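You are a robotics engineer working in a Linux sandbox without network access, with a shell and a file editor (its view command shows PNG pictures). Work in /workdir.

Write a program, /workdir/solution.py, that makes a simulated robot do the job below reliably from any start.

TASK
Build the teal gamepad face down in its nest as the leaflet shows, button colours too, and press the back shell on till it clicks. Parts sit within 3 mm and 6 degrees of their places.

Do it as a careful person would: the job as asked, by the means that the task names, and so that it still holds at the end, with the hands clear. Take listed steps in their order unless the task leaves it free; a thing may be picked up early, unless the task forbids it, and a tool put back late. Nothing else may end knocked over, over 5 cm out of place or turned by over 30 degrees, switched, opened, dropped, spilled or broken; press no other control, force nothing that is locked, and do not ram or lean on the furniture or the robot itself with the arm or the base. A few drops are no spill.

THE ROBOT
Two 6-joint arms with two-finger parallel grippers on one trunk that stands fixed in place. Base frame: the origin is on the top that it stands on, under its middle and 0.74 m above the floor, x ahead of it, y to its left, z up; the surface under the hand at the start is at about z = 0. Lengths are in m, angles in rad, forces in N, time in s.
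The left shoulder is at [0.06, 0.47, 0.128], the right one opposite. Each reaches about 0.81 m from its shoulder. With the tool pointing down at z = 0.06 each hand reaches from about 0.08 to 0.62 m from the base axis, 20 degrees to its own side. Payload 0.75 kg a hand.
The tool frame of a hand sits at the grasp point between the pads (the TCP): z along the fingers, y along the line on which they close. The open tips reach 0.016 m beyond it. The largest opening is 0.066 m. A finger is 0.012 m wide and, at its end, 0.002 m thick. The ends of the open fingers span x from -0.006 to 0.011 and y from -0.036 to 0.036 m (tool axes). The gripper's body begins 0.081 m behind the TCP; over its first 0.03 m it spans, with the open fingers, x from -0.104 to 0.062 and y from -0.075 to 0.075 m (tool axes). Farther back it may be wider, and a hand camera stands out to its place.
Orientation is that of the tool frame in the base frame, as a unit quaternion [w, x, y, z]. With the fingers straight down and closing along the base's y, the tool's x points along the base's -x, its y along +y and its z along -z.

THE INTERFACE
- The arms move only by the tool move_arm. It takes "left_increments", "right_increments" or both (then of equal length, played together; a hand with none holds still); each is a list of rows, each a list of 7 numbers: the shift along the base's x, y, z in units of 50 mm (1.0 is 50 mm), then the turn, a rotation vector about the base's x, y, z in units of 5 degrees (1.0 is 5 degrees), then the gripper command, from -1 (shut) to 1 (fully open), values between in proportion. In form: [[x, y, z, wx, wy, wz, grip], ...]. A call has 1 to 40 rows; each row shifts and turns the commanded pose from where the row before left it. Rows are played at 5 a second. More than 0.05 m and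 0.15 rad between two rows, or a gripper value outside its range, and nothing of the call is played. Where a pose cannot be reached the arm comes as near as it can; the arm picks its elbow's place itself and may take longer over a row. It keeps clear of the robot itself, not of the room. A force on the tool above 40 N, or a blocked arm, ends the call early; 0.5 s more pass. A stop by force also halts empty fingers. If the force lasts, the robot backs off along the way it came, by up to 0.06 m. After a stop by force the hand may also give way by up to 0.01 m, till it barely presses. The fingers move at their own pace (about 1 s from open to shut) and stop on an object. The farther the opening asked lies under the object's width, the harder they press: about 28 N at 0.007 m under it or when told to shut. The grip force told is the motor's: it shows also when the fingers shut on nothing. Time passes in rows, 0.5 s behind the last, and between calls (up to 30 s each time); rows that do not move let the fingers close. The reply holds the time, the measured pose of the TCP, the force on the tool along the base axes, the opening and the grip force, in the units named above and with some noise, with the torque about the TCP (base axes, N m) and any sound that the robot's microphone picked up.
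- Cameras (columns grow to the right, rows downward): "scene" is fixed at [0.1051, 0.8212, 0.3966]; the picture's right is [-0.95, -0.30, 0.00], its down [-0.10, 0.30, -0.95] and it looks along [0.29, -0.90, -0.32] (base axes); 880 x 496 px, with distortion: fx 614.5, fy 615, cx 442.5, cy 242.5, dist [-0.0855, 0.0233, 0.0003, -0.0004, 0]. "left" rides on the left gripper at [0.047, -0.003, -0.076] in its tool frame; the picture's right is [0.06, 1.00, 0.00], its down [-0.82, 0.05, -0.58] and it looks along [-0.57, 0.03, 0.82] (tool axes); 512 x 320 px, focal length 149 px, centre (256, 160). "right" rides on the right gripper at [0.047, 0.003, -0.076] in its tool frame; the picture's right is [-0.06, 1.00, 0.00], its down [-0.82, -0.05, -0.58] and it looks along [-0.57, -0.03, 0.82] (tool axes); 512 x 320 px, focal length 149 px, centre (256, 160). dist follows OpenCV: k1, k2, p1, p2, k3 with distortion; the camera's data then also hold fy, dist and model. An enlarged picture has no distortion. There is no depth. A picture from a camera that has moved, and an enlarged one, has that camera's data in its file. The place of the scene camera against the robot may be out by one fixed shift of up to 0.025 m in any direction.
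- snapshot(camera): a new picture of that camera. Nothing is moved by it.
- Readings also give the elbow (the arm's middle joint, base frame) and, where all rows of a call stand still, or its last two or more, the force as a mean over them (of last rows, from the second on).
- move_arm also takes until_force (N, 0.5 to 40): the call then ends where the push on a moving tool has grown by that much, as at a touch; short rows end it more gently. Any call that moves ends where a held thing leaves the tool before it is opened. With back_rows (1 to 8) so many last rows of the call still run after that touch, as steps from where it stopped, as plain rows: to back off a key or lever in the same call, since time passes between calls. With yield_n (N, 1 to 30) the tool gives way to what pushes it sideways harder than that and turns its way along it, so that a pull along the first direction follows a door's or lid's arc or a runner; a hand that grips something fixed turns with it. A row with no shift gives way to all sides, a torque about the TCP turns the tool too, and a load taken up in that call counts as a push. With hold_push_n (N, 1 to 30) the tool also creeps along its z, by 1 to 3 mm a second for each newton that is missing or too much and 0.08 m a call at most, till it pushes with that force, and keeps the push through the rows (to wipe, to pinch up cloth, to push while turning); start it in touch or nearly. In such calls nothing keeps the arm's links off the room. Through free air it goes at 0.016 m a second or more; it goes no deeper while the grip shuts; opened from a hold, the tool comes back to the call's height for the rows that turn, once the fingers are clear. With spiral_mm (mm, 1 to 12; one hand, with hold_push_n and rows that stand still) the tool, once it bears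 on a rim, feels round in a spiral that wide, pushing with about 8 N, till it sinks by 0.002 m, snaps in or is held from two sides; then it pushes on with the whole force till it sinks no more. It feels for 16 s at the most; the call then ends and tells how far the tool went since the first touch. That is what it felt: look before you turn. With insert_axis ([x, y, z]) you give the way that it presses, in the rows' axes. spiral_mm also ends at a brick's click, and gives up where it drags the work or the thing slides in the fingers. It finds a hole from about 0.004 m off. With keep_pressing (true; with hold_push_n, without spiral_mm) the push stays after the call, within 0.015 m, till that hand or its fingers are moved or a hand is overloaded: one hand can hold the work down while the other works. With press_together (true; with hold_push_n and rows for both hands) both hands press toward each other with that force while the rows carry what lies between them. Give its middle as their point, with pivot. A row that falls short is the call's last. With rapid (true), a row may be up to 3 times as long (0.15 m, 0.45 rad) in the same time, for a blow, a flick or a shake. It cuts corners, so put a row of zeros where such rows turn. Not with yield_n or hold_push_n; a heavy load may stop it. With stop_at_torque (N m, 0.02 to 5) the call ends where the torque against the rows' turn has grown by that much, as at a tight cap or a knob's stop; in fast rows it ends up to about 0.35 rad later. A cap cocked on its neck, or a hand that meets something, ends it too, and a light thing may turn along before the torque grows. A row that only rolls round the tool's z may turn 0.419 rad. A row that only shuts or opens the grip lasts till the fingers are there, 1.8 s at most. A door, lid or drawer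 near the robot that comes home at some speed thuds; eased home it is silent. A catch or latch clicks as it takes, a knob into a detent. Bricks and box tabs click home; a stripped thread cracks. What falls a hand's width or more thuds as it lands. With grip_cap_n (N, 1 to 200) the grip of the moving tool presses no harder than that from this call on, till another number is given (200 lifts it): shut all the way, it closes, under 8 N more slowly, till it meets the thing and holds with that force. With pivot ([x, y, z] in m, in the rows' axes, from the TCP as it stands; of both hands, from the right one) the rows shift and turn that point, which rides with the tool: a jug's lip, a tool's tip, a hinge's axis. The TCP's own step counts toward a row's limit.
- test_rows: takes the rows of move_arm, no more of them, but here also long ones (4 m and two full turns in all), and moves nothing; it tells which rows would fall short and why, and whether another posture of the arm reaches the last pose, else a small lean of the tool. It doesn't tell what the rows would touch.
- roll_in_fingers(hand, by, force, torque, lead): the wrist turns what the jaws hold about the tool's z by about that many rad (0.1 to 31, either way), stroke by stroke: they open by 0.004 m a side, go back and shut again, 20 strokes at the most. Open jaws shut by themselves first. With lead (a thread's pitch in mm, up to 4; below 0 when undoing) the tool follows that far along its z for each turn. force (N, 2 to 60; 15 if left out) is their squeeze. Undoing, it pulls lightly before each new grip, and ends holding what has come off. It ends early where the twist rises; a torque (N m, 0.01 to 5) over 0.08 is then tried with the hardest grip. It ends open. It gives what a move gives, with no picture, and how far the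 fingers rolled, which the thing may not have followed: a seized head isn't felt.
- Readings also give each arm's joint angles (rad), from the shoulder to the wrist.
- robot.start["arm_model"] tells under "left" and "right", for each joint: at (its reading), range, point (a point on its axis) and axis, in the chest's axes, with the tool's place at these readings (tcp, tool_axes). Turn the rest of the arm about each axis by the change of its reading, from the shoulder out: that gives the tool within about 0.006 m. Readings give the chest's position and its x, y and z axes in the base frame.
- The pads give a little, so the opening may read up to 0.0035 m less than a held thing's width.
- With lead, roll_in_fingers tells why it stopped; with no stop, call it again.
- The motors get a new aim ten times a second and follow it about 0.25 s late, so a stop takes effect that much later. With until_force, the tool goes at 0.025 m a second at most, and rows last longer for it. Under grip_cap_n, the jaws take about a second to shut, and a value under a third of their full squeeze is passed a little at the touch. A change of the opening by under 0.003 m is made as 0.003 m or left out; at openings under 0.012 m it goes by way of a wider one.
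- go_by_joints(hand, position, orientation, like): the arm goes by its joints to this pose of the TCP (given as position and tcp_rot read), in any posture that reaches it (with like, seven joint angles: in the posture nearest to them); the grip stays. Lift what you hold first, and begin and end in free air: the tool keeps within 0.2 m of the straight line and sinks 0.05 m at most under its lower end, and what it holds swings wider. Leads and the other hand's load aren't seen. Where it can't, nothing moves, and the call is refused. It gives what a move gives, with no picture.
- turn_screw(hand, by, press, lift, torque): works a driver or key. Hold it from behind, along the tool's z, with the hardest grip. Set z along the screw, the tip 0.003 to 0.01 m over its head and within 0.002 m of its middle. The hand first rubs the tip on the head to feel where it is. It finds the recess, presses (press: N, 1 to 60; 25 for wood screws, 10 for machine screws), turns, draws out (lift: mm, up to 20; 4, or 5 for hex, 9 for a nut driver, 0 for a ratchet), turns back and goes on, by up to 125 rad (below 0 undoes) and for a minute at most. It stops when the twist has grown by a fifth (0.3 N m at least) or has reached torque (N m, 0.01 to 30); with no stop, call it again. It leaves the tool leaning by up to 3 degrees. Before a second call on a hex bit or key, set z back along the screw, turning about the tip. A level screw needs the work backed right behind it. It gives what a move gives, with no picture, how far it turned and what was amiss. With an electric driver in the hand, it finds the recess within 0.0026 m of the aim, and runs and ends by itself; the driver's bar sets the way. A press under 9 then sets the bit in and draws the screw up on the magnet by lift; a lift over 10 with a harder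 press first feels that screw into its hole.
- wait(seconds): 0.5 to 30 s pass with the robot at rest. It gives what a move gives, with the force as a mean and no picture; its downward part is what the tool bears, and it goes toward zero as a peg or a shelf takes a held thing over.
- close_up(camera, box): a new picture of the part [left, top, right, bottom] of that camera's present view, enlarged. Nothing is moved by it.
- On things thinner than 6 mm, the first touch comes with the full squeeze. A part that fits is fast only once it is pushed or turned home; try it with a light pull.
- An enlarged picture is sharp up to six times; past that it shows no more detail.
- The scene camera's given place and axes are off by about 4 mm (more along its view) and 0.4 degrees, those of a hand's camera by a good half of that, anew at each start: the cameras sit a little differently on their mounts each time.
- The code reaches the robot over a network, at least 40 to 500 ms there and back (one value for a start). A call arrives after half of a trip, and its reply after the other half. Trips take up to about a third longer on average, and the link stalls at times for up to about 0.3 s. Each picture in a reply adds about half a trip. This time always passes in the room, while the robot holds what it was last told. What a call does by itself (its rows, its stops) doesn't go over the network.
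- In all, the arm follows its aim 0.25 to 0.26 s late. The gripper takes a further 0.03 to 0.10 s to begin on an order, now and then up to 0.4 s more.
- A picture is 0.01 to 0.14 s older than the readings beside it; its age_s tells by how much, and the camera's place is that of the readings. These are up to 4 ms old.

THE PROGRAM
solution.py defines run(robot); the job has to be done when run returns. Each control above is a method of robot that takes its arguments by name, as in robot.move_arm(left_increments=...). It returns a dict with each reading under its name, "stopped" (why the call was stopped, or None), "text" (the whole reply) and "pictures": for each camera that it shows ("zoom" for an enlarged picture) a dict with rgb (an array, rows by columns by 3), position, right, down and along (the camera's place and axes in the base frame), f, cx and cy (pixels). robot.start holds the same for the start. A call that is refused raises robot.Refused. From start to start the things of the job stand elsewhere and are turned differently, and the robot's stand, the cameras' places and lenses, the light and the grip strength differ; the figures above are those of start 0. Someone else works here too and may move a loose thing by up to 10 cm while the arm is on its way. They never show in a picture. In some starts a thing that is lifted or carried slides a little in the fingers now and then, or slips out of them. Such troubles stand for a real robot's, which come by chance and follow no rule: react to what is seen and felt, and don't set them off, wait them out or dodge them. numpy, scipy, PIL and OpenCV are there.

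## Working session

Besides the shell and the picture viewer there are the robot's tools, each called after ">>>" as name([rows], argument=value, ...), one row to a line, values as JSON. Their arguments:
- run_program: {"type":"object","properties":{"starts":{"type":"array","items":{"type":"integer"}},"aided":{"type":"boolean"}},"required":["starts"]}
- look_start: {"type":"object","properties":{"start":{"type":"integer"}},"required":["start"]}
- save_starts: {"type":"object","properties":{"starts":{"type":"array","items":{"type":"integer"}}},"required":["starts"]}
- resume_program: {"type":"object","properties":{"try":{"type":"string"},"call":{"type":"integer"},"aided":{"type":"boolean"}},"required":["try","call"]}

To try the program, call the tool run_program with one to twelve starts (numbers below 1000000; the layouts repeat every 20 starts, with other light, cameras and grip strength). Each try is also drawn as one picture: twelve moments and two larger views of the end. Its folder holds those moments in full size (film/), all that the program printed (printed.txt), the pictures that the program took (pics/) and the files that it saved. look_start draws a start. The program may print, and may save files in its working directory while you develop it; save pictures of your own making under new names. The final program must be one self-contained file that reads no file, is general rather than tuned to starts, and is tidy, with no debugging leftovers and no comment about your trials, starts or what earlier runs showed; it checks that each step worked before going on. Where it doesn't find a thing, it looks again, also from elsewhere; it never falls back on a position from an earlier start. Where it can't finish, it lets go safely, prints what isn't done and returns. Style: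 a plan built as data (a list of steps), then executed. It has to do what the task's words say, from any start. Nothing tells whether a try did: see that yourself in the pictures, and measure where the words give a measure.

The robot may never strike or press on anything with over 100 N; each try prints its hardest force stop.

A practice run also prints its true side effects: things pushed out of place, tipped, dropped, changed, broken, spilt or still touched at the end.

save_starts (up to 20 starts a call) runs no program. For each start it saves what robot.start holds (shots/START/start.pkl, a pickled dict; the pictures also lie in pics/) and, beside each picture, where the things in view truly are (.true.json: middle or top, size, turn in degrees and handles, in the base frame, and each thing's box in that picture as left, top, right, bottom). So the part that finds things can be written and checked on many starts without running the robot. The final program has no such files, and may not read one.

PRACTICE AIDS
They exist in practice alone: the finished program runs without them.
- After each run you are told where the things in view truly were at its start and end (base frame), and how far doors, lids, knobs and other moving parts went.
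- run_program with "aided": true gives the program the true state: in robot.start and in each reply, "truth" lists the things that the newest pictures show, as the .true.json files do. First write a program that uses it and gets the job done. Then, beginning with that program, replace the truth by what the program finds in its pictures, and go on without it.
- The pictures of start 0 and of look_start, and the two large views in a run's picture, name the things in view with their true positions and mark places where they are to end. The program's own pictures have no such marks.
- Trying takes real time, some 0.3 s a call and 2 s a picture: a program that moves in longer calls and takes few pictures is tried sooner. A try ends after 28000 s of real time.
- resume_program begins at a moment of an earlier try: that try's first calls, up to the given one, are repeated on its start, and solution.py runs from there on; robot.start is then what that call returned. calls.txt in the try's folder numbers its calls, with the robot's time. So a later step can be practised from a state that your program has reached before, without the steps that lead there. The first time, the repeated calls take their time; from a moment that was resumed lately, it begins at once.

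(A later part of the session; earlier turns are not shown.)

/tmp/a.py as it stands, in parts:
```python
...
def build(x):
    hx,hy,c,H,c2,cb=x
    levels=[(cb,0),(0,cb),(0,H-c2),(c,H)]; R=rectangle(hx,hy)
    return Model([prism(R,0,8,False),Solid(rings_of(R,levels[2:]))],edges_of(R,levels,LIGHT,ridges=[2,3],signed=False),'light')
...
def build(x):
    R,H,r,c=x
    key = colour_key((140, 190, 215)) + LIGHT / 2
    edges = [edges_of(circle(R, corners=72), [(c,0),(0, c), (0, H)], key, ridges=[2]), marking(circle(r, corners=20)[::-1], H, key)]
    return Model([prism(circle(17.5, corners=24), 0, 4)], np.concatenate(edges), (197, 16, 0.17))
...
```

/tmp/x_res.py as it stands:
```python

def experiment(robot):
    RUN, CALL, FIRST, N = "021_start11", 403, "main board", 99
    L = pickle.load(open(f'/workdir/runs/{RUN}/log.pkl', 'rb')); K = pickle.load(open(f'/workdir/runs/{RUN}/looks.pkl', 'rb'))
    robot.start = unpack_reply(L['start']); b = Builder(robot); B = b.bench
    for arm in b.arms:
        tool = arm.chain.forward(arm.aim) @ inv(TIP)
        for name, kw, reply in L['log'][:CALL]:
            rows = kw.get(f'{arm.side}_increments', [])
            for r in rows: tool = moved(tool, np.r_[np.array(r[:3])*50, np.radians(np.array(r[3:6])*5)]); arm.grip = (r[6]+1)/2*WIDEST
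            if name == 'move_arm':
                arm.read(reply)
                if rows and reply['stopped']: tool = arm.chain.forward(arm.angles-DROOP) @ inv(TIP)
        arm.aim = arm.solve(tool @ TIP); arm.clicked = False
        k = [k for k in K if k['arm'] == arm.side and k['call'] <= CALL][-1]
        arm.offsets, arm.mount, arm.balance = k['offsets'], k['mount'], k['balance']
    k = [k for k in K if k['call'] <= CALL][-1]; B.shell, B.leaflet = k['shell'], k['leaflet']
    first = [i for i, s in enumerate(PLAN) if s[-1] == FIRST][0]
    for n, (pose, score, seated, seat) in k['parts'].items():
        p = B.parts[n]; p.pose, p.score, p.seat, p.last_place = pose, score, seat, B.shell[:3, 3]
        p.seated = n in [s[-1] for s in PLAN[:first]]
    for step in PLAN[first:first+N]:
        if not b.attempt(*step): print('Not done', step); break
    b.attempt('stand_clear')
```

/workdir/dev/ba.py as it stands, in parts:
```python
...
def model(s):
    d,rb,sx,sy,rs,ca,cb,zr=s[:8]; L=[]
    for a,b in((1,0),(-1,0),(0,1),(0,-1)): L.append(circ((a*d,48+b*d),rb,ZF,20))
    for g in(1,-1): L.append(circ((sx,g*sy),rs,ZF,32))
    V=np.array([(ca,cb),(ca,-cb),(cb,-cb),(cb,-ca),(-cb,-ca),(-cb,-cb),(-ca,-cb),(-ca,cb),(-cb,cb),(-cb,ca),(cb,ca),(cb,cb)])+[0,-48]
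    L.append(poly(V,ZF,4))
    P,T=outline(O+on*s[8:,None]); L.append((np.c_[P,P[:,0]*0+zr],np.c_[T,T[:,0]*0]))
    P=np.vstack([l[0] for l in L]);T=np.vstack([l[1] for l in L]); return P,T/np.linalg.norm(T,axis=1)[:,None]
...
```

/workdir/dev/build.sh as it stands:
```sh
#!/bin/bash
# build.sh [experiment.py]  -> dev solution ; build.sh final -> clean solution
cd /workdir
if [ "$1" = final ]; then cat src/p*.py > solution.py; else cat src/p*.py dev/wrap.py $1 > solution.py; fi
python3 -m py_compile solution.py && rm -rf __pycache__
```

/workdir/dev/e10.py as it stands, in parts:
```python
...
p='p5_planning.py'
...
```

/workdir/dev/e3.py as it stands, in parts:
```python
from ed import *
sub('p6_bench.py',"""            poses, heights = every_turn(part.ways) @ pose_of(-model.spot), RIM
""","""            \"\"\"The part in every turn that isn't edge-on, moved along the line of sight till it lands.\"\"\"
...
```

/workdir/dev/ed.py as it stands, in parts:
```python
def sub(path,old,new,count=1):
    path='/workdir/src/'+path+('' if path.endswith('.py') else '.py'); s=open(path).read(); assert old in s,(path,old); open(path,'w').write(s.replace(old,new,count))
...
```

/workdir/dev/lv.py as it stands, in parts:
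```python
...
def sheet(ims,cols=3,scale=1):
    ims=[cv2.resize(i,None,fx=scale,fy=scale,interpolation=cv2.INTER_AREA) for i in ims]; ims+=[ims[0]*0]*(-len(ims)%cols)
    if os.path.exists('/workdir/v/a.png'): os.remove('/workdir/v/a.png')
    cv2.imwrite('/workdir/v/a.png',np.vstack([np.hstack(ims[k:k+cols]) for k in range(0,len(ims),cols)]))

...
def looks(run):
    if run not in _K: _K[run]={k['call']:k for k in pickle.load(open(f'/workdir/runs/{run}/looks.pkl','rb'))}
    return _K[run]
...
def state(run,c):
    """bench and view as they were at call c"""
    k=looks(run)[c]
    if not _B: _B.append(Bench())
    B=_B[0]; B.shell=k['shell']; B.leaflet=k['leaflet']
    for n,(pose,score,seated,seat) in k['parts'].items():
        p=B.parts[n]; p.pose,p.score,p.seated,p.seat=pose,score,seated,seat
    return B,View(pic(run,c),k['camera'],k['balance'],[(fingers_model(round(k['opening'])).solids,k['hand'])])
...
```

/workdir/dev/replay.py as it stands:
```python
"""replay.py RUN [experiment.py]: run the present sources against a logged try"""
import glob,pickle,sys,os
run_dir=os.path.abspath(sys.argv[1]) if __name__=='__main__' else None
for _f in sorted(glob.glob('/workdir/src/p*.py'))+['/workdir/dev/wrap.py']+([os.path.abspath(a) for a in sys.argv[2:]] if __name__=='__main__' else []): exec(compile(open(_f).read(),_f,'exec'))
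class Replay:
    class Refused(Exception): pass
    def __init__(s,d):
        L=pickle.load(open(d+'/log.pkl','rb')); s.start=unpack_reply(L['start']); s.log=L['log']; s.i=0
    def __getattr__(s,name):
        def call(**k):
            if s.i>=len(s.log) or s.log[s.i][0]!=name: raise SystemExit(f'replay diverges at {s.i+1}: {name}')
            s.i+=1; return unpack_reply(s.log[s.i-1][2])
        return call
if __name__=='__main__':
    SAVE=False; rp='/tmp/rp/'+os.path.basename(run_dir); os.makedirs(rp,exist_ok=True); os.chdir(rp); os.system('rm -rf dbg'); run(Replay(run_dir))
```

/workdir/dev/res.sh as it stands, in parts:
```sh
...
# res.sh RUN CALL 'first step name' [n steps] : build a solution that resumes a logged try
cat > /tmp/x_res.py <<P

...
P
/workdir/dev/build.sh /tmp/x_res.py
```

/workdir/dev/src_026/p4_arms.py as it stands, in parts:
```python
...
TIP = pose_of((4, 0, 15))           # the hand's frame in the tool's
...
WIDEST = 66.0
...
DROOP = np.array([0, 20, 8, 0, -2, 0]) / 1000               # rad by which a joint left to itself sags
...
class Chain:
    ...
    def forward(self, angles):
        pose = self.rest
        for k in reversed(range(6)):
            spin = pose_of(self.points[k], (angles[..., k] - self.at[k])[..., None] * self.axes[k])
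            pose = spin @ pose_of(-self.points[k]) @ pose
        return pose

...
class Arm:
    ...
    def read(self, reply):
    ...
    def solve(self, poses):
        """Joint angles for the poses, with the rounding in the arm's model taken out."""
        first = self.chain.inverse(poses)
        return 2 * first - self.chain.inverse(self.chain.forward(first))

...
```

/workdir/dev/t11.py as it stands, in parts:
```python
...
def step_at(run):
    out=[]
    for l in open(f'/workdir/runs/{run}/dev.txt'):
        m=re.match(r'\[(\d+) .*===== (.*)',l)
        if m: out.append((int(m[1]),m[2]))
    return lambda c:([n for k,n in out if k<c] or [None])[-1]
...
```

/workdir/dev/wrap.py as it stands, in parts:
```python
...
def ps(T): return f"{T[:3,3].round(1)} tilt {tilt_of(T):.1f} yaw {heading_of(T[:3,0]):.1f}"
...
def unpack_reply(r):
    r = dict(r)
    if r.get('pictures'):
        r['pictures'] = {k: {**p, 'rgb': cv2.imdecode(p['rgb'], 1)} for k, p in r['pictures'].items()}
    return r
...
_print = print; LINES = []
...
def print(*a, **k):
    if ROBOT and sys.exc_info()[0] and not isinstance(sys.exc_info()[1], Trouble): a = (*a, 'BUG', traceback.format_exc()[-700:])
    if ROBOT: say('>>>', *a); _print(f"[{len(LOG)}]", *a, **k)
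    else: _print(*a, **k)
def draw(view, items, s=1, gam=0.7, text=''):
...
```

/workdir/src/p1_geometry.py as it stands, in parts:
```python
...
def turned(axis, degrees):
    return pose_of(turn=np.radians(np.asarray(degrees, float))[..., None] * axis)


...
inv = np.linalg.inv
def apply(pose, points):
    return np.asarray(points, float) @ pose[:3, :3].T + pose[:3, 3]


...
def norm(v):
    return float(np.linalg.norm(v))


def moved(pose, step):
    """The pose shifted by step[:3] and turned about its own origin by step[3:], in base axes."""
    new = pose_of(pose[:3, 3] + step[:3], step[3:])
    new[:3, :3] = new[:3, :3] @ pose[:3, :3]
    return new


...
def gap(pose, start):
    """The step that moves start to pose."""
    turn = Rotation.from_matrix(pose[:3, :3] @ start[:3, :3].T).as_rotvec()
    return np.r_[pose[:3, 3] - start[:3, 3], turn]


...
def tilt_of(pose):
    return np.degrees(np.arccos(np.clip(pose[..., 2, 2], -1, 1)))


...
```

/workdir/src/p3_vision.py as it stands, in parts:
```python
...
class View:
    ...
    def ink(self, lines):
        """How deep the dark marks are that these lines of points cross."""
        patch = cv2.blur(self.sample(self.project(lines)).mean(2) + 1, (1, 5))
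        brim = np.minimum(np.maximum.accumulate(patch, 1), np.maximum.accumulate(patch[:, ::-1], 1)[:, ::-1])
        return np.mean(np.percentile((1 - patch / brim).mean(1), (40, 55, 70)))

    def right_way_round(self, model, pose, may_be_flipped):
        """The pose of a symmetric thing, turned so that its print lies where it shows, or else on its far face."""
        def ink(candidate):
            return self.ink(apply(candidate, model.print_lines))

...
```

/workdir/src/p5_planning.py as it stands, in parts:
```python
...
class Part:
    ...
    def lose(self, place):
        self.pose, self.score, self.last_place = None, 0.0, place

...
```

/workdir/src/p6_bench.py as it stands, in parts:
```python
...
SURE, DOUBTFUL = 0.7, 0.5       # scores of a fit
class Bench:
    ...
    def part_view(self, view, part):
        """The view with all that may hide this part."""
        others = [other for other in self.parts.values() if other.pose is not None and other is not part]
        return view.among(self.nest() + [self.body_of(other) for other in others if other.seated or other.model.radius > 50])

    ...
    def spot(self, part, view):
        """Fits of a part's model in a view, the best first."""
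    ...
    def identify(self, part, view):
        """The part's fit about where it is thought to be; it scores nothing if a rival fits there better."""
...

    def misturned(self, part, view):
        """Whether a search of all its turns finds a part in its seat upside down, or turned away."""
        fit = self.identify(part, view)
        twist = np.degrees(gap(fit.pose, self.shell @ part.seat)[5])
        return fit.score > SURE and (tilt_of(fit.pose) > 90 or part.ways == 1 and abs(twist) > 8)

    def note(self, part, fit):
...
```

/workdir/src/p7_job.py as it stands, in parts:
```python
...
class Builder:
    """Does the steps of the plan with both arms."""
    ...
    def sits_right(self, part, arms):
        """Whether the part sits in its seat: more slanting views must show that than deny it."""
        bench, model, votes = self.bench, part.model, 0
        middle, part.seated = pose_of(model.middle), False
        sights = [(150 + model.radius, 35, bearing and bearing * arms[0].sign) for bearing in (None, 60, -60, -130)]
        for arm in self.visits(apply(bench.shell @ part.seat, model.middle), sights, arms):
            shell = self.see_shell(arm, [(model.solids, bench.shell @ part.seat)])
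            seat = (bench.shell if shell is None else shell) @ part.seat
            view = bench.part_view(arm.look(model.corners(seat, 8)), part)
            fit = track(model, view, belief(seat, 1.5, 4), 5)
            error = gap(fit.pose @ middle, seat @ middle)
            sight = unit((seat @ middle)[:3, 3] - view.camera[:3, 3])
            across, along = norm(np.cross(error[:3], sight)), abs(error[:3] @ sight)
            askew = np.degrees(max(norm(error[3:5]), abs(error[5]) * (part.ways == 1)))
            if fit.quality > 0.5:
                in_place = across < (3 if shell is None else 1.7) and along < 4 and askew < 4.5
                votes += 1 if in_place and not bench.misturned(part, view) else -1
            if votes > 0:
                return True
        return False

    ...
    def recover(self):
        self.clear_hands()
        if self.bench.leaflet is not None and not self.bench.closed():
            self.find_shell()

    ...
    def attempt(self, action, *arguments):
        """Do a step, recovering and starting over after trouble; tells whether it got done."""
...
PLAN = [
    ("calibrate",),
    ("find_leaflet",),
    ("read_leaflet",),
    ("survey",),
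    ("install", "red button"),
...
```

View /workdir/v/a.png

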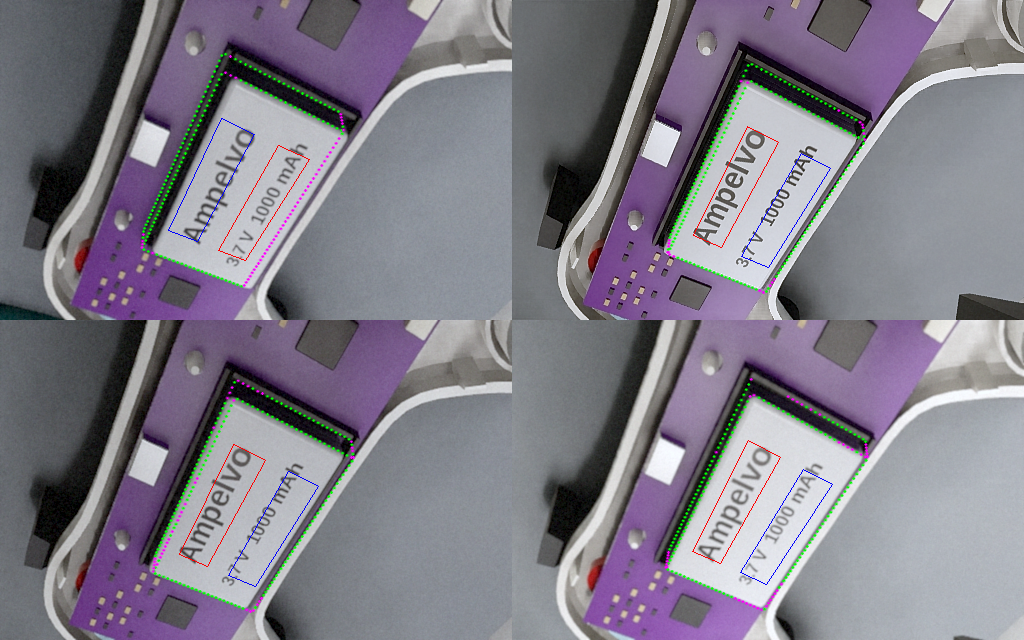

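```bash
cd /workdir/dev; cat ed.py; cat > e_tmp.py <<'P'
from ed import *
sub('p6_bench','''    def misturned(self, part, view):
        """Whether a search of all its turns finds a part in its seat upside down, or turned away."""
        fit = self.identify(part, view)
        twist = np.degrees(gap(fit.pose, self.shell @ part.seat)[5])
        return fit.score > SURE and (tilt_of(fit.pose) > 90 or part.ways == 1 and abs(twist) > 8)
''','''    def misturned(self, part, pose, view):
        """Whether a part that seems to have this pose in its seat is really upside down, or turned away."""
        if part.model.print_lines is not None:
            found = view.right_way_round(part.model, pose, part.fallen)
        else:
            fit = self.identify(part, view)
            found = fit.pose if fit.score > SURE else pose
        return tilt_of(found) > 90 or part.ways == 1 and np.degrees(abs(gap(found, pose)[5])) > 10
''')
sub('p7_job','not bench.misturned(part, view)','not bench.misturned(part, fit.pose, view)')
P
python3 e_tmp.py; cat > t29.py <<'P'
"""print check on logged check views"""
from lv import *
from replay import _print
from t11 import step_at
for run in sys.argv[1:]:
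    out=[]; at=step_at(run)
    for k in pickle.load(open(f'/workdir/runs/{run}/keep.pkl','rb')):
        if k['who'] not in ('check','sits_right') or k['name']=='shell' or k['q']<.5: continue
        n=at(k['call'])
        if 'pad' not in n and 'batt' not in n: continue
        B,v=state(run,k['call']); p=B.parts[n]; p.seated=False; p.fallen=True; m=p.model
        view=B.part_view(v,p)
        inks=[round(view.ink(apply(q,m.print_lines))*1000) for q in k['pose']@turned(Z,[0,180])]
        out.append(f"{k['call']}:{n[:3]} {inks if 'batt' in n else inks[0]}"+(' BAD' if B.misturned(p,k['pose'],view) else ''))
    _print(run,' | '.join(out),flush=True)
P
python3 t29.py $(cd ../runs; ls -d 021_* 022_* 024_* 026_*)
```

```text
def sub(path,old,new,count=1):
    path='/workdir/src/'+path+('' if path.endswith('.py') else '.py'); s=open(path).read(); assert old in s,(path,old); open(path,'w').write(s.replace(old,new,count))
def cut(path,start,end,new):
    path='/workdir/src/'+path+('' if path.endswith('.py') else '.py'); s=open(path).read(); i=s.index(start); j=s.index(end,i+1) if end else len(s); open(path,'w').write(s[:i]+new+s[j:])
021_start11 277:lef 67 | 308:rig 38
021_start14 281:lef 53 | 315:rig 40 | 492:bat [259, 140]
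021_start17 324:lef 77 | 355:rig 52
021_start18 295:lef 56 | 328:rig 48 | 477:bat [203, 110]
021_start42 277:lef 70 | 307:rig 73
021_start47 314:lef 38 | 348:rig 33 | 484:bat [194, 117]
021_start49 309:lef 56 | 341:rig 58 | 479:bat [215, 120]
021_start5 260:lef 81 | 288:rig 37 | 416:bat [183, 97]
021_start50 316:lef 47 | 347:rig 44
021_start55 373:lef 57 | 405:rig 29 | 582:bat [208, 108]
022_start11 
024_start12 315:lef 47 | 469:rig 75 | 594:bat [196, 117]
024_start16 290:lef 68 | 320:rig 34
024_start19 299:lef 68 | 330:rig 41 | 452:bat [226, 138]
024_start44 296:lef 36 | 327:rig 68 | 460:bat [170, 95]
024_start51 278:lef 55 | 308:rig 50 | 462:bat [173, 98]
024_start57 484:lef 73 | 557:rig 45 | 708:bat [217, 115]
024_start62 328:lef 66 | 359:rig 57 | 521:bat [208, 110]
024_start66 267:lef 45 | 296:rig 56 | 423:bat [207, 118]
024_start70 293:lef 38 | 325:rig 41 | 503:bat [196, 115]
024_start75 246:lef 77 | 278:rig 39 | 488:bat [216, 113]
026_start202 250:lef 68 | 323:rig 64 | 484:bat [188, 98]
026_start204 270:lef 0 BAD | 303:rig 47 | 468:bat [149, 84]
026_start209 259:lef 83 | 291:rig 45 | 500:bat [234, 140]
026_start210 279:lef 39 | 311:rig 34 | 501:bat [0, 2] BAD | 504:bat [0, 2] BAD | 507:bat [0, 2] BAD | 510:bat [1, 1] BAD
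026_start215 313:lef 81 | 357:rig 55 | 569:bat [210, 116]
026_start216 365:lef 0 BAD | 407:rig 44
026_start218 259:lef 56
026_start219 279:lef 66
```

```bash
cd /workdir/dev; grep -h -A3 "===== batt" ../runs/024_start44/dev.txt | cut -c1-150; cat > t30.py <<'P'
from lv import *
from replay import _print
ims=[]
for run,c in [('024_start44',426),('025_start103',240),('025_start100',231),('026_start210',559)]:
    B,v=state(run,c); p=B.parts['battery']; p.seated=False; p.fallen=False
    view=B.part_view(v,p); fit=B.identify(p,view); m=p.model
    _print(run, fit.score, fit.quality, ps(fit.pose), [(round(f.score,2),round(f.quality,2),ps(f.pose)) for f in B.spot(p,v)])
    ims.append(draw(view,[(m,fit.pose)]))
sheet(ims,2)
P
python3 t30.py
```

```text
[424 716s] ===== battery
[426 720s] located [ 379.  -188.6    4. ] tilt 8.2 yaw -18.6 s0.73
[426 720s] plan right final c1.2 w50 o62.0 pick az -18 lean -8 put az 0 lean -0 q3 0.91
[429 730s]   approach q0.87 n185 [ 0.5 -0.4  2.6  0.3  7.4  0.7] 
024_start44 0.5424004303221197 0.4260154547292195 [ 380.6 -188.2    4.1] tilt 0.0 yaw -23.8 [(np.float64(0.54), np.float64(0.43), '[ 380.8 -187.1    4.3] tilt 9.8 yaw 154.9'), (np.float64(0.42), np.float64(0.33), '[ 379.5 -192.6    4.8] tilt 6.1 yaw 126.2'), (np.float64(0.26), np.float64(0.24), '[ 469.1 -128.6    3.4] tilt 12.1 yaw 170.2'), (np.float64(0.23), np.float64(0.54), '[ 405.4 -264.8    5.8] tilt 1.8 yaw 6.4')]
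025_start103 0.12369339273752299 0.39643644162378133 [ 318.4 -114.3    5.7] tilt 0.0 yaw -2.5 [(np.float64(0.18), np.float64(0.0), '[ 428.  -107.1    6. ] tilt 0.0 yaw 24.0'), (np.float64(0.16), np.float64(0.02), '[413.3 -61.8   5.8] tilt 0.2 yaw -0.0'), (np.float64(0.12), np.float64(0.4), '[ 318.9 -114.3    6. ] tilt 4.0 yaw 176.3'), (np.float64(0.01), np.float64(0.02), '[265.7 -67.8   6.1] tilt 1.3 yaw 140.3')]
025_start100 0.0 0.0 [539.8  91.   -0.6] tilt 27.2 yaw 0.4 []
026_start210 0.7450559506080686 0.678058833176292 [ 341.4 -152.3    6.1] tilt 0.0 yaw 1.4 [(np.float64(0.75), np.float64(0.68), '[ 341.3 -152.2    6.1] tilt 1.5 yaw 1.4'), (np.float64(0.4), np.float64(0.37), '[ 343.5 -120.2   27.7] tilt 4.2 yaw 59.2'), (np.float64(0.37), np.float64(0.38), '[ 336.3 -130.3   26.2] tilt 3.8 yaw 30.1')]
```

View /workdir/v/a.png

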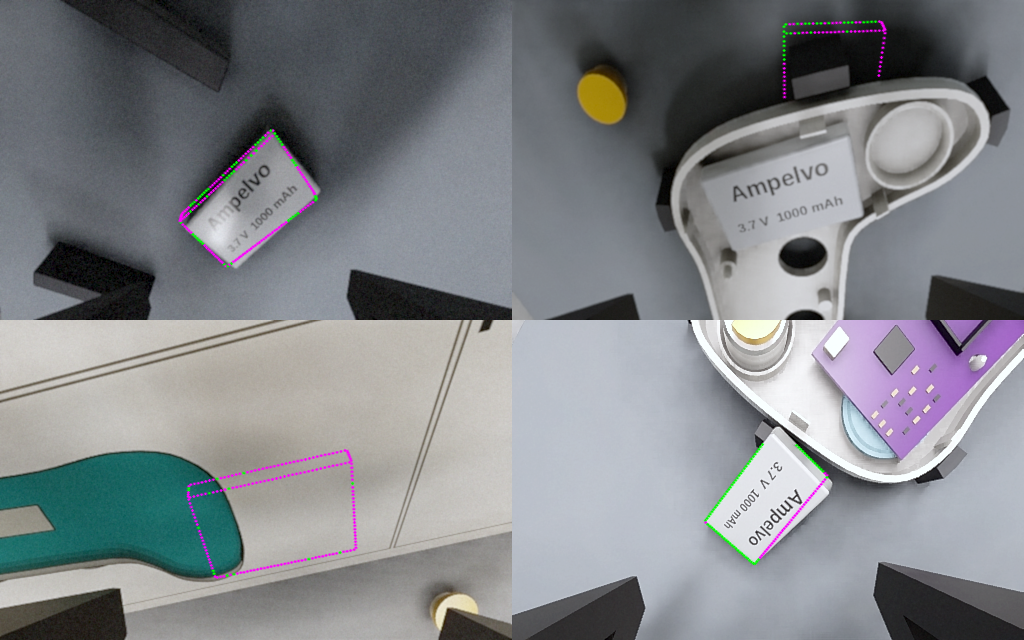

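```bash
cd /workdir/dev; for r in 026_start216 026_start210 026_start215 026_start204 026_start202 026_start218 026_start219 024_start16; do echo == $r; grep -h -E "DROP|>>>|HEARD.*(thud|land)" ../runs/$r/dev.txt | cut -c1-130 | head -14; done
```

```text
== 026_start216
[38 69s] >>> The leaflet shows: {'far': 'red', 'left': 'yellow', 'near': 'blue', 'right': 'green'}
[169 346s] >>> Trouble: neither hand can take the green button on from where it is.
[173 356s] >>> Trouble: neither hand can take the green button on from where it is.
[312 582s] DROP left pad 13 21
[316 589s] >>> Trouble: the left pad has shifted in the fingers.
[323 628s] >>> Trouble: neither hand can take the left pad on from where it is.
[328 646s] >>> Trouble: neither hand can take the left pad on from where it is.
[332 660s] >>> Trouble: neither hand can take the left pad on from where it is.
[483 910s] DROP main board 2 10
[487 915s] >>> Trouble: the main board has shifted in the fingers.
[539 1007s] >>> Trouble: the right arm was stopped in row 8 (right hand): the held thing left the tool.
[666 2010s] >>> Trouble: the battery is not to be found.
[776 3026s] >>> sim 3026 real 5098 cpu 1954
== 026_start210
[38 70s] >>> The leaflet shows: {'far': 'red', 'left': 'yellow', 'near': 'blue', 'right': 'green'}
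[426 791s] DROP main board 1 10
[432 801s] >>> Trouble: the main board has shifted in the fingers.
[487 898s] DROP battery 12 21
[510 937s] >>> Trouble: the battery does not sit right.
[531 989s] >>> Trouble: the battery is no longer where it was.
[542 1019s] >>> Trouble: the battery is no longer where it was.
[553 1044s] >>> Trouble: the battery is no longer where it was.
[562 1069s] >>> Trouble: the battery is no longer where it was.
[571 1096s] >>> Trouble: the battery is no longer where it was.
[582 1123s] >>> Trouble: the battery is no longer where it was.
[593 1163s] >>> Trouble: the battery is no longer where it was.
[593 1163s] >>> Not done: install battery; install back shell; press home back shell
[594 1170s] >>> sim 1170 real 1884 cpu 268
== 026_start215
[38 70s] >>> The leaflet shows: {'far': 'red', 'left': 'yellow', 'near': 'blue', 'right': 'green'}
[212 464s] DROP cross 16 24
[216 474s] >>> Trouble: the cross has shifted in the fingers.
[272 625s] >>> Trouble: the left arm was stopped in row 4 (left hand): the held thing left the tool.
[481 990s] DROP main board 5 13
[485 997s] >>> Trouble: the main board has shifted in the fingers.
[584 1227s] DROP back shell 20 28
[589 1239s] >>> Trouble: the back shell has shifted in the fingers.
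[644 1353s] >>> The back shell has clicked home.
[645 1356s] >>> sim 1356 real 2833 cpu 347
== 026_start204
[38 78s] >>> The leaflet shows: {'far': 'red', 'left': 'yellow', 'near': 'blue', 'right': 'green'}
[231 550s] DROP left pad 7 15
[235 556s] >>> Trouble: the left pad has shifted in the fingers.
[382 836s] DROP main board 7 32
[388 851s] >>> Trouble: the main board has shifted in the fingers.
[487 1058s] DROP back shell 12 20
[491 1068s] >>> Trouble: the back shell has shifted in the fingers.
[550 1204s] >>> The back shell has clicked home.
[551 1208s] >>> sim 1208 real 2293 cpu 278
== 026_start202
[38 68s] >>> The leaflet shows: {'far': 'red', 'left': 'yellow', 'near': 'blue', 'right': 'green'}
[263 509s] DROP right pad 6 16
[267 515s] >>> Trouble: the right pad has shifted in the fingers.
[274 528s] >>> Trouble: neither hand can take the right pad on from where it is.
[278 551s] >>> Trouble: neither hand can take the right pad on from where it is.
[282 565s] >>> Trouble: neither hand can take the right pad on from where it is.
[286 578s] >>> Trouble: neither hand can take the right pad on from where it is.
[290 592s] >>> Trouble: neither hand can take the right pad on from where it is.
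[407 796s] DROP main board 7 15
[413 807s] >>> Trouble: the main board has shifted in the fingers.
[498 952s] DROP back shell 13 23
[503 961s] >>> Trouble: the back shell has shifted in the fingers.
[573 1081s] >>> The back shell has clicked home.
[574 1084s] >>> sim 1084 real 1998 cpu 292
== 026_start218
[40 66s] >>> The leaflet shows: {'far': 'red', 'left': 'yellow', 'near': 'blue', 'right': 'green'}
[188 370s] DROP cross 3 12
[192 376s] >>> Trouble: the cross has shifted in the fingers.
[272 530s] >>> Trouble: the right arm was stopped in row 5 (right hand): the held thing left the tool.
[279 551s] >>> Trouble: neither hand can take the right pad on from where it is.
[283 563s] >>> Trouble: neither hand can take the right pad on from where it is.
[287 575s] >>> Trouble: neither hand can take the right pad on from where it is.
[291 592s] >>> Trouble: neither hand can take the right pad on from where it is.
[296 614s] >>> Trouble: neither hand can take the right pad on from where it is.
[300 625s] >>> Trouble: neither hand can take the right pad on from where it is.
[304 644s] >>> Trouble: neither hand can take the right pad on from where it is.
[304 644s] >>> Not done: install right pad; install left motor; install right motor; install main board; install battery; install 
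[305 656s] >>> sim 656 real 1232 cpu 245
== 026_start219
[38 72s] >>> The leaflet shows: {'far': 'red', 'left': 'yellow', 'near': 'blue', 'right': 'green'}
[294 624s] DROP right pad 6 16
[298 631s] >>> Trouble: the right pad has shifted in the fingers.
[305 647s] >>> Trouble: neither hand can take the right pad on from where it is.
[309 664s] >>> Trouble: neither hand can take the right pad on from where it is.
[313 676s] >>> Trouble: neither hand can take the right pad on from where it is.
[317 694s] >>> Trouble: neither hand can take the right pad on from where it is.
[321 710s] >>> Trouble: neither hand can take the right pad on from where it is.
[326 731s] >>> Trouble: neither hand can take the right pad on from where it is.
[331 747s] >>> Trouble: neither hand can take the right pad on from where it is.
[331 747s] >>> Not done: install right pad; install left motor; install right motor; install main board; install battery; install 
[332 754s] >>> sim 754 real 1252 cpu 179
== 024_start16
[38 68s] >>> The leaflet shows: {'far': 'red', 'left': 'yellow', 'near': 'blue', 'right': 'green'}
[398 690s] >>> Trouble: the right arm was stopped in row 9 (right hand): the held thing left the tool.
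[532 1046s] >>> Trouble: the main board is not to be found.
[673 1440s] >>> Trouble: the main board is not to be found.
[813 1816s] >>> Trouble: the main board is not to be found.
[953 2214s] >>> Trouble: the main board is not to be found.
[977 2302s] >>> sim 2302 real 3142 cpu 783
```

```bash
cd /workdir/dev; cat > res.py <<'P'
"""res.py RUN:CALL:part:n[:f] ... : a solution that resumes any of these logged moments (f: the part has just fallen)"""
import sys,subprocess
cases=[tuple(a.replace('_',' ').split(':')) for a in sys.argv[1:]]
cases=[(c[0].replace(' ','_'),int(c[1]),c[2],int(c[3]),len(c)>4) for c in cases]
open('/tmp/x_res.py','w').write(f'''

def experiment(robot):
    for RUN, CALL, FIRST, N, FELL in {cases!r}:
        L = pickle.load(open(f'/workdir/runs/{{RUN}}/log.pkl', 'rb'))
        last = [r for n, k, r in L['log'][:CALL] if 'left_position' in r][-1]
        now = robot.start if 'left_position' in robot.start else None
        if len({cases!r}) == 1 or now and all(norm(np.array(last[k])-now[k]) < 0.004 for k in ('left_position', 'right_position')): break
    else: raise SystemExit('no case')
    print('case', RUN, CALL)
    K = pickle.load(open(f'/workdir/runs/{{RUN}}/looks.pkl', 'rb'))
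    robot.start = unpack_reply(L['start']); b = Builder(robot); B = b.bench
    for arm in b.arms:
        tool = arm.chain.forward(arm.aim) @ inv(TIP)
        for name, kw, reply in L['log'][:CALL]:
            rows = kw.get(f'{{arm.side}}_increments', [])
            for r in rows: tool = moved(tool, np.r_[np.array(r[:3])*50, np.radians(np.array(r[3:6])*5)]); arm.grip = (r[6]+1)/2*WIDEST
            if name == 'move_arm':
                arm.read(reply)
                if rows: mover = arm
                if rows and reply['stopped']: tool = arm.chain.forward(arm.angles-DROOP) @ inv(TIP)
        arm.aim = arm.solve(tool @ TIP); arm.clicked = False
        k = [k for k in K if k['arm'] == arm.side and k['call'] <= CALL][-1]
        arm.offsets, arm.mount, arm.balance = k['offsets'], k['mount'], k['balance']
    k = [k for k in K if k['call'] <= CALL][-1]; B.shell, B.leaflet = k['shell'], k['leaflet']
    first = [i for i, s in enumerate(PLAN) if s[-1] == FIRST][0]
    for n, (pose, score, seated, seat) in k['parts'].items():
        p = B.parts[n]; p.pose, p.score, p.seat, p.last_place = pose, score, seat, B.shell[:3, 3]
        p.seated = n in [s[-1] for s in PLAN[:first]]
        p.doubted = p.seated and FELL
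    if FELL:
        side = [list(kw)[0].split('_')[0] for n, kw, r in L['log'][:CALL] if n == 'move_arm'][-1]
        B.parts[FIRST].lose([a for a in b.arms if a.side == side][0].pose[:3, 3]); B.parts[FIRST].fallen = True
        b.recover()
    for step in PLAN[first:first+N]:
        if not b.attempt(*step): print('Not done', step); break
    b.attempt('stand_clear')
''')
subprocess.run(['/workdir/dev/build.sh','/tmp/x_res.py'])
P
grep -n -A12 "DROP battery" ../runs/026_start210/dev.txt | cut -c1-200; sed -n '314,318p' ../runs/026_start216/calls.txt | cut -c1-150; sed -n '486,493p' ../runs/026_start210/calls.txt | cut -c1-150;  sed -n '587,591p' ../runs/026_start215/calls.txt | cut -c1-150; sed -n '397,400p' ../runs/024_start16/calls.txt | cut -c1-150
```

```text
163:[487 898s] DROP battery 12 21
164-[489 903s]   see_shell q0.97 n129 [ 0.6  0.  -0.7 -0.1 -0.  -0.1] 
165-[490 903s]   measure_load q0.22 n128 [-0.6 -1.3  1.6 -0.1 -0.2 -0.4] 
166-[490 903s]   measure_load q0.67 n98 [  4.9  -1.3   2.3  -0.7 -13.1   0.5] 
167-[496 914s]   down insert left 0.7 [ 0.3 -0.6  0.7 -0.1  0.   0. ] 17.1/1.4/-2 12.5/0.6/3 8.1/0.6/4 4.9/0.8/4 2.8/0.9/3 0.7/0.7/4
168-[500 922s]   see_shell q0.97 n177 [-1.   0.2 -0.4 -0.1  0.1  0.1] 
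169-[501 922s]   check q0.99 n132 [-1.8  2.9 -4.7 -0.5  1.5 -1.4] across 5.3 along 2.3
170-[503 925s]   see_shell q0.93 n163 [-0.2 -0.1 -0.2 -0.2 -0.1  0. ] 
171-[504 925s]   check q0.99 n133 [-0.7  2.7 -5.3  1.5 -0.  -0.8] across 5.1 along 3.1
172-[506 932s]   see_shell q0.93 n163 [ 1.   0.3  0.1 -0.  -0.1 -0.1] 
173-[507 932s]   check q0.97 n136 [-1.3 -1.9 -4.1  0.5  1.  -0.9] across 4.2 along 2.2
174-[509 937s]   see_shell q0.97 n203 [ 0.2  0.1 -0.1 -0.1  0.1  0. ] 
175-[510 937s]   check q0.98 n133 [ 1.3 -2.1 -4.2  0.6 -0.9 -1.4] across 4.4 along 2.1
314 589.1 s move_arm
315 589.2 s close_up
316 589.8 s close_up
317 591.0 s move_arm
318 594.0 s move_arm
486 896.4 s move_arm
487 898.5 s move_arm
488 903.4 s move_arm
489 903.6 s close_up
490 904.3 s close_up
491 908.2 s move_arm
492 909.5 s move_arm
493 910.7 s move_arm
587 1237.5 s move_arm
588 1238.8 s move_arm
589 1239.1 s close_up
590 1240.8 s move_arm
591 1243.3 s move_arm
397 686.4 s move_arm
398 690.0 s move_arm
399 691.1 s move_arm
400 692.9 s move_arm
```

```bash
cd /workdir/dev; for c in 026_start216:317 026_start204:236 026_start210:488 026_start216:540 024_start16:399 026_start215:590 026_start218:273 026_start219:299 026_start202:268; do grep -h "^${c#*:} " ../runs/${c%:*}/calls.txt; done; python3 res.py 026_start216:317:left_pad:1:f 026_start204:236:left_pad:1:f 026_start210:488:battery:1:f 026_start216:540:battery:1:f 024_start16:399:main_board:1:f 026_start215:590:back_shell:2:f 026_start218:273:right_pad:1:f 026_start219:299:right_pad:1:f 026_start202:268:right_pad:1:f
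```

```text
317 591.0 s move_arm
236 559.5 s move_arm
488 903.4 s move_arm
540 1008.1 s move_arm
399 691.1 s move_arm
590 1240.8 s move_arm
273 530.7 s move_arm
299 633.9 s move_arm
268 517.1 s move_arm
```

>>> resume_program(try="026_start204", call=236)

```text
start 204: the program ran to its end; ended at 780 s after 90 calls; force stops 0; side effects: none; picture: runs/027_start204/film.png
truly, at the start (base frame, m): red pad button middle [0.342, 0.139, 0.013], turned 83.0 degrees; yellow pad button middle [0.492, -0.066, 0.007], turned -34.0 degrees; blue pad button middle [0.401, -0.04, 0.013], turned -52.0 degrees; green pad button middle [0.385, 0.078, 0.013], turned -118.0 degrees; direction cross middle [0.231, 0.21, 0.014], turned 124.0 degrees; contact pad middle [0.305, 0.19, 0.016], turned -90.0 degrees; contact pad middle [0.305, 0.25, 0.016], turned -90.0 degrees; main board middle [0.461, -0.19, 0.022], turned 83.0 degrees; flat battery middle [0.381, -0.196, 0.011], turned -108.0 degrees; upright rumble motor middle [0.385, -0.134, 0.017], turned -46.0 degrees; upright rumble motor middle [0.209, -0.179, 0.013], turned -28.0 degrees; teal back shell middle [0.416, 0.195, 0.015], turned -90.0 degrees; front shell middle [0.328, 0.0, 0.032], turned -90.0 degrees; grey work board middle [0.35, 0.0, 0.022], turned -90.0 degrees; teal gamepad leaflet middle [0.621, -0.006, 0.133], turned -91.0 degrees; yellow cloth middle [0.299, 0.551, 0.023], its own corners [[0.298, 0.558, 0.001], [0.269, 0.457, 0.001], [0.282, 0.527, 0.06], [0.32, 0.669, 0.001]], 22% lying open
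truly, at the end (base frame, m): red pad button middle [0.365, 0.048, 0.025], turned 127.0 degrees; yellow pad button middle [0.351, 0.06, 0.025], turned 9.0 degrees; blue pad button middle [0.338, 0.047, 0.025], turned -34.0 degrees; green pad button middle [0.351, 0.034, 0.025], turned -80.0 degrees; direction cross middle [0.351, -0.049, 0.026], turned 90.0 degrees; contact pad middle [0.305, 0.19, 0.016], turned -90.0 degrees; contact pad middle [0.351, 0.047, 0.033], turned 78.0 degrees; main board middle [0.458, -0.191, 0.022], turned 84.0 degrees; flat battery middle [0.381, -0.196, 0.011], turned -108.0 degrees; upright rumble motor middle [0.385, -0.134, 0.017], turned -46.0 degrees; upright rumble motor middle [0.209, -0.179, 0.013], turned -28.0 degrees; teal back shell middle [0.416, 0.195, 0.015], turned -90.0 degrees; blue patch lead middle [0.303, -0.528, 0.002]; yellow patch lead middle [0.328, -0.528, 0.002]; yellow cloth middle [0.299, 0.551, 0.023], its own corners [[0.298, 0.558, 0.001], [0.269, 0.457, 0.001], [0.282, 0.527, 0.06], [0.32, 0.669, 0.001]], 22% lying open; white patch lead middle [0.354, -0.528, 0.002]
[0] case 026_start204 236
[90] sim 780 real 223 cpu 72
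```

>>> resume_program(try="024_start16", call=399)

```text
start 16: the program ran to its end; ended at 1164 s after 151 calls; force stops 0; side effects: none; picture: runs/028_start16/film.png
truly, at the start (base frame, m): red pad button middle [0.384, -0.284, 0.013], turned 102.0 degrees; yellow pad button middle [0.454, -0.033, 0.013], turned 97.0 degrees; blue pad button middle [0.383, -0.318, 0.013], turned -87.0 degrees; green pad button middle [0.498, -0.297, 0.006], turned -96.0 degrees; direction cross middle [0.233, 0.001, 0.014], turned -39.0 degrees; contact pad middle [0.305, 0.09, 0.016], turned -90.0 degrees; contact pad middle [0.305, 0.15, 0.016], turned -90.0 degrees; main board middle [0.43, -0.285, 0.022], turned -90.0 degrees; flat battery middle [0.345, -0.315, 0.011], turned -90.0 degrees; upright rumble motor middle [0.453, -0.104, 0.017], turned -34.0 degrees; upright rumble motor middle [0.233, -0.204, 0.017], turned 126.0 degrees; teal back shell middle [0.416, 0.095, 0.015], turned -90.0 degrees; front shell middle [0.328, -0.1, 0.032], turned -90.0 degrees; grey work board middle [0.35, -0.1, 0.022], turned -90.0 degrees; teal gamepad leaflet middle [0.618, -0.069, 0.133], turned -91.0 degrees; blue jack plug middle [0.438, -0.526, 0.006], turned -90.0 degrees
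truly, at the end (base frame, m): red pad button middle [0.364, -0.051, 0.025], turned 84.0 degrees; yellow pad button middle [0.352, -0.039, 0.025], turned 147.0 degrees; blue pad button middle [0.338, -0.052, 0.025], turned -85.0 degrees; direction cross middle [0.352, -0.147, 0.026], turned -90.0 degrees; contact pad middle [0.351, -0.147, 0.033], turned -142.0 degrees; contact pad middle [0.351, -0.052, 0.033], turned -108.0 degrees; main board middle [0.346, -0.099, 0.026], turned -90.0 degrees; flat battery middle [0.345, -0.314, 0.011], turned -90.0 degrees; upright rumble motor middle [0.3, -0.035, 0.038], turned -88.0 degrees; upright rumble motor middle [0.3, -0.164, 0.038], turned -89.0 degrees; teal back shell middle [0.416, 0.095, 0.015], turned -90.0 degrees; yellow cloth middle [0.299, 0.452, 0.023], its own corners [[0.297, 0.458, 0.001], [0.269, 0.357, 0.001], [0.282, 0.427, 0.06], [0.32, 0.57, 0.001]], 22% lying open; blue jack plug middle [0.438, -0.526, 0.006], turned -90.0 degrees; blue patch lead middle [0.304, -0.628, 0.002]; front shell middle [0.329, -0.099, 0.032], turned -90.0 degrees; yellow patch lead middle [0.329, -0.628, 0.002]
[0] case 024_start16 399
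[33] Trouble: the right arm was stopped in row 7 (right hand): the held thing left the tool.
[151] sim 1164 real 625 cpu 237
```

```bash
cd /workdir/dev; cat ../runs/027_start204/dev.txt | cut -c1-210 | head -70; echo; cat ../runs/028_start16/dev.txt | cut -c1-210
```

```text
[0 0s] >>> case 026_start204 236
[3 565s]   see_shell q1.00 n267 [ 0.  -0.6  0.1 -0.1 -0.  -0. ] 
[3 565s] ===== left pad
[9 592s] located [355.3 104.6  10.5] tilt 180.0 yaw 179.9 s0.92
[11 601s]   see_shell q0.99 n190 [-0.4  0.4  0.1 -0.2  0.   0. ] 
[12 601s]   sits_right q0.91 n47 [ 0.8 -0.7 -0.7 -0.8 -0.5  0.6] across 0.5 along 1.1
[14 608s]   see_shell q0.98 n192 [ 0.1 -0.1 -0.3 -0.2  0.1  0. ] 
[15 608s]   sits_right q0.91 n46 [-0.1 -0.5 -0.4 -0.7 -0.3  0.9] across 0.3 along 0.6
[17 617s]   see_shell q0.95 n227 [-0.2 -0.2 -0.3 -0.1  0.  -0.1] 
[18 617s]   sits_right q0.91 n47 [ 0.3 -0.1 -0.5 -0.8 -0.5  0.4] across 0.2 along 0.5
[20 625s]   see_shell q0.98 n203 [ 0.1  0.2 -0.3 -0.1 -0.   0.1] 
[21 625s]   sits_right q0.93 n45 [-0.1 -0.5 -0.8 -0.7 -0.2  1. ] across 0.4 along 0.8
[23 633s]   see_shell q1.00 n130 [ 0.2  0.2 -0.9 -0.1  0.  -0.1] 
[24 633s]   sits_right q0.93 n91 [ 0.6 -0.8 -0.9 -0.1  0.2 -0.6] across 0.3 along 1.3
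[24 633s] plan left RELAY [406.   1.  44.] c67.1 w35 o47.0 pick az 66 lean 35 put az -120 lean -70 q3 1.17
[27 646s]   approach q1.00 n92 [-0.7  0.2 -0.6 -0.   0.  -0. ] 
[31 653s]   down pick left -0.2 [ 0.3  0.7 -0.2 -0.2  0.1 -0. ] 10.1/1.3/4 4.6/1.2/4 1.2/1.1/2 -0.2/0.7/2
[33 656s]   grip 32.1
[37 668s]   measure_load q0.28 n82 [ 1.8 -0.3  0.3  0.1  0.3  0.7] 
[37 668s]   measure_load q0.46 n83 [ 1.4 -0.4  3.   0.1  1.7 -0.1] 
[44 679s]   down set_down left -0.7 [ 1.4 -0.1 -0.7  0.3 -0.1 -0. ] 16.8/1.6/2 9.6/0.5/2 9.8/0.5/2 5.7/0.7/2 3.8/1.2/3 1.1/1.4/2 -0.7/1.4/2
[53 701s] not confirmed [406.  -0.  43.]
[57 720s] located [415.5  12.4   6. ] tilt 0.0 yaw 1.1 s0.86
[57 720s] plan left final c7.6 w35 o47.0 pick az -59 lean -10 put az -75 lean -10 q3 1.46
[61 733s]   approach q0.90 n118 [-0.3  1.6 -1.  -0.1  0.1 -0.1] 
[67 743s]   down pick left -0.5 [-1.2  0.1 -0.5 -0.   0.1 -0.1] 15.8/1.9/-1 8.4/0.7/2 6.7/1.6/3 3.0/0.9/4 2.2/1.0/2 -0.5/1.2/6
[69 746s]   grip 33.3
[73 753s]   see_shell q0.95 n150 [ 0.2 -0.5 -0.2 -0.1  0.   0. ] 
[74 753s]   measure_load q0.70 n104 [ 0.6  0.  -0.3  0.1  0.4 -0.3] 
[74 753s]   measure_load q0.70 n105 [ 0.8 -0.  -0.5  0.2  0.8 -0.3] 
[84 769s]   down insert left 0.7 [ 0.  -0.1  0.8 -0.1 -0.  -0.1] 16.8/1.0/3 12.0/0.3/3 10.1/1.3/4 6.7/0.2/2 4.8/0.4/4 2.2/0.7/3 0.8/0.2/8 0.8/0.1/9 0.7/0.0/12
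[88 775s]   see_shell q0.98 n252 [-0.4  0.1 -0.  -0.1  0.2  0. ] 
[89 775s]   sits_right q0.95 n101 [ 0.3 -0.5 -0.5  0.2 -0.4 -0.1] across 0.2 along 0.7
[90 780s] >>> sim 780 real 223 cpu 72

[0 0s] >>> case 024_start16 399
[3 696s]   see_shell q1.00 n266 [ 0.1  0.1 -0.  -0.   0.1 -0. ] 
[3 696s] ===== main board
[13 756s] located [ 418.9 -126.7   11.3] tilt 180.0 yaw -179.4 s0.83
[15 769s]   see_shell q0.97 n172 [ 0.2  0.2  0.3 -0.1  0.2  0.1] 
[16 769s]   sits_right q0.91 n115 [ 0.1 -0.8 -0.2  0.   0.2 -0.2] across 0.8 along -0.3
[18 772s]   see_shell q0.99 n117 [-0.   0.1  0.1 -0.   0.1  0.1] 
[19 772s]   sits_right q0.93 n201 [-0.1 -0.5  0.4 -0.1 -0.   1.7] across 0.3 along -0.6
[21 788s]   see_shell q1.00 n210 [ 0.   0.1 -0.2 -0.1  0.2 -0.1] 
[22 788s]   sits_right q0.88 n221 [ 0.3  0.4  0.6 -0.   0.1  1.1] across 0.4 along -0.6
[22 788s] plan right RELAY [165.   0.   6.] c29.2 w57 o66.0 pick az 1 lean -10 put az 121 lean -10 q3 1.51
[25 810s]   approach q0.89 n150 [ 0.3  0.  -0.2  0.   0.2  0. ] 
[29 815s]   down pick left -1.1 [-0.8 -0.6 -1.1 -0.2  0.2 -0. ] 11.1/0.6/4 4.7/1.0/3 2.0/1.0/4 -1.1/1.0/4
[31 818s]   grip 56.2
[33 822s] STOPPED stopped in row 7 (right hand): the held thing left the tool; the commanded pose is now the measured one
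[33 822s] >>> Trouble: the right arm was stopped in row 7 (right hand): the held thing left the tool.
[34 824s]   grip 0.0
[36 826s]   see_shell q0.94 n267 [-0.3 -0.2  0.2 -0.1 -0.  -0.1] 
[36 826s] ===== main board
[46 896s] located [416.  -89.2  11.4] tilt 180.0 yaw -179.3 s0.83
[48 908s]   see_shell q0.99 n169 [ 0.2  0.2  0.3 -0.   0.2  0.2] 
[49 908s]   sits_right q0.94 n115 [ 0.6 -0.9 -0.3  0.1  0.1 -0.1] across 1.1 along -0.4
[51 911s]   see_shell q0.99 n120 [ 0.2 -0.2 -0.  -0.   0.1  0. ] 
[52 911s]   sits_right q0.92 n200 [-0.  -0.4  0.6 -0.1 -0.   1.7] across 0.2 along -0.7
[54 927s]   see_shell q1.00 n213 [-0.   0.5  0.1 -0.1  0.2 -0.1] 
[55 927s]   sits_right q0.87 n222 [ 0.4  0.5  0.6 -0.1  0.1  1.1] across 0.5 along -0.7
[55 927s] plan right RELAY [285.  30.  12.] c29.8 w57 o66.0 pick az -179 lean -0 put az 91 lean -0 q3 1.02
[58 943s]   approach q0.91 n149 [ 0.2  0.1  0.4 -0.1 -0.  -0. ] 
[62 949s]   down pick left -0.2 [ 0.2 -0.3 -0.2 -0.1 -0.   0. ] 11.8/1.0/5 5.5/1.1/4 0.8/0.8/0 -0.2/0.4/3
[64 951s]   grip 56.6
[68 960s]   measure_load q0.86 n139 [ 1.  -0.2  0.9 -0.1  1.  -0. ] 
[78 973s]   down set_down left 0.5 [ 0.7  1.1  0.5  0.8 -0.   0.2] 11.4/0.9/0 6.9/1.0/-1 5.6/1.0/-2 7.5/1.1/-1 5.1/0.9/1 3.5/0.8/3 1.9/1.2/4 0.7/1.1/10 0.5/1.2/14
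[84 997s] located [284.7  31.2  11.6] tilt 180.0 yaw 90.8 s0.91
[84 997s] plan left RELAY [278.  53.  30.] c21.9 w57 o66.0 pick az 91 lean 40 put az -135 lean -55 q3 1.65
[88 1024s]   approach q0.95 n104 [ 0.4  0.1  0.2 -0.1 -0.1  0.1] 
[93 1030s]   down pick left -1.1 [-0.7 -0.3 -1.1  0.2  0.2  0.2] 11.5/2.0/3 5.6/1.8/3 2.8/0.5/3 0.9/1.4/2 -1.1/0.8/2
[95 1033s]   grip 56.6
[100 1048s]   measure_load q0.48 n104 [ 0.5  0.3  1.2  0.3 -0.4  1. ] 
[100 1048s]   measure_load q0.58 n106 [-1.6 -0.1  2.8 -0.4  5.8  0.2] 
[106 1056s]   down set_down left 0.6 [ 0.9 -0.3  0.6 -0.   0.   0.1] 14.7/1.9/2 10.0/0.9/2 6.3/0.6/3 5.9/0.3/2 2.4/0.5/1 0.6/1.0/4
[114 1075s] located [281.7  56.5  30.5] tilt 89.5 yaw 103.4 s0.66
[114 1075s] plan right final c19.3 w54.8 o66.0 pick az 46 lean -49 put az 1 lean 40 q3 0.86
[117 1092s]   approach q0.62 n236 [-3.  -2.  -1.  -4.9  6.   0.1] 
[117 1092s] plan right final c10.8 w54.8 o66.0 pick az 46 lean -47 put az 1 lean 35 q3 0.95
[120 1096s]   approach q0.78 n236 [ 0.3 -0.  -0.1 -1.2  1.  -0.2] 
[126 1105s]   down pick left -1.6 [-1.6 -0.  -1.6  0.1  0.3  0.3] 24.7/1.6/3 11.4/0.3/3 4.5/0.4/4 1.5/0.1/3 1.0/0.4/4 -1.6/1.6/3
[128 1108s]   grip 53.4
[132 1117s]   see_shell q0.95 n114 [ 0.  -0.3  0.   0.1  0.  -0.2] 
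[133 1117s]   measure_load q0.98 n169 [-0.1 -0.1  0.4  0.5  0.2  0.4] 
[145 1132s]   down insert left 0.8 [ 1.1  0.7  0.9  0.2 -0.1 -0.1] 15.8/1.4/-4 14.9/0.4/2 14.2/0.2/2 11.4/0.6/3 10.1/0.4/4 6.8/0.9/2 3.7/1.1/3 1.2/1.0/6 1.1/1.0/6 1.1/1.1/6 0.8/1.3/11
[149 1140s]   see_shell q0.93 n180 [-0.9  0.3  0.1 -0.1 -0.1  0.2] 
[150 1140s]   sits_right q1.00 n245 [ 1.  -0.  -1.3 -0.1  0.4 -0. ] across 0.8 along 1.4
[151 1164s] >>> sim 1164 real 625 cpu 237
```

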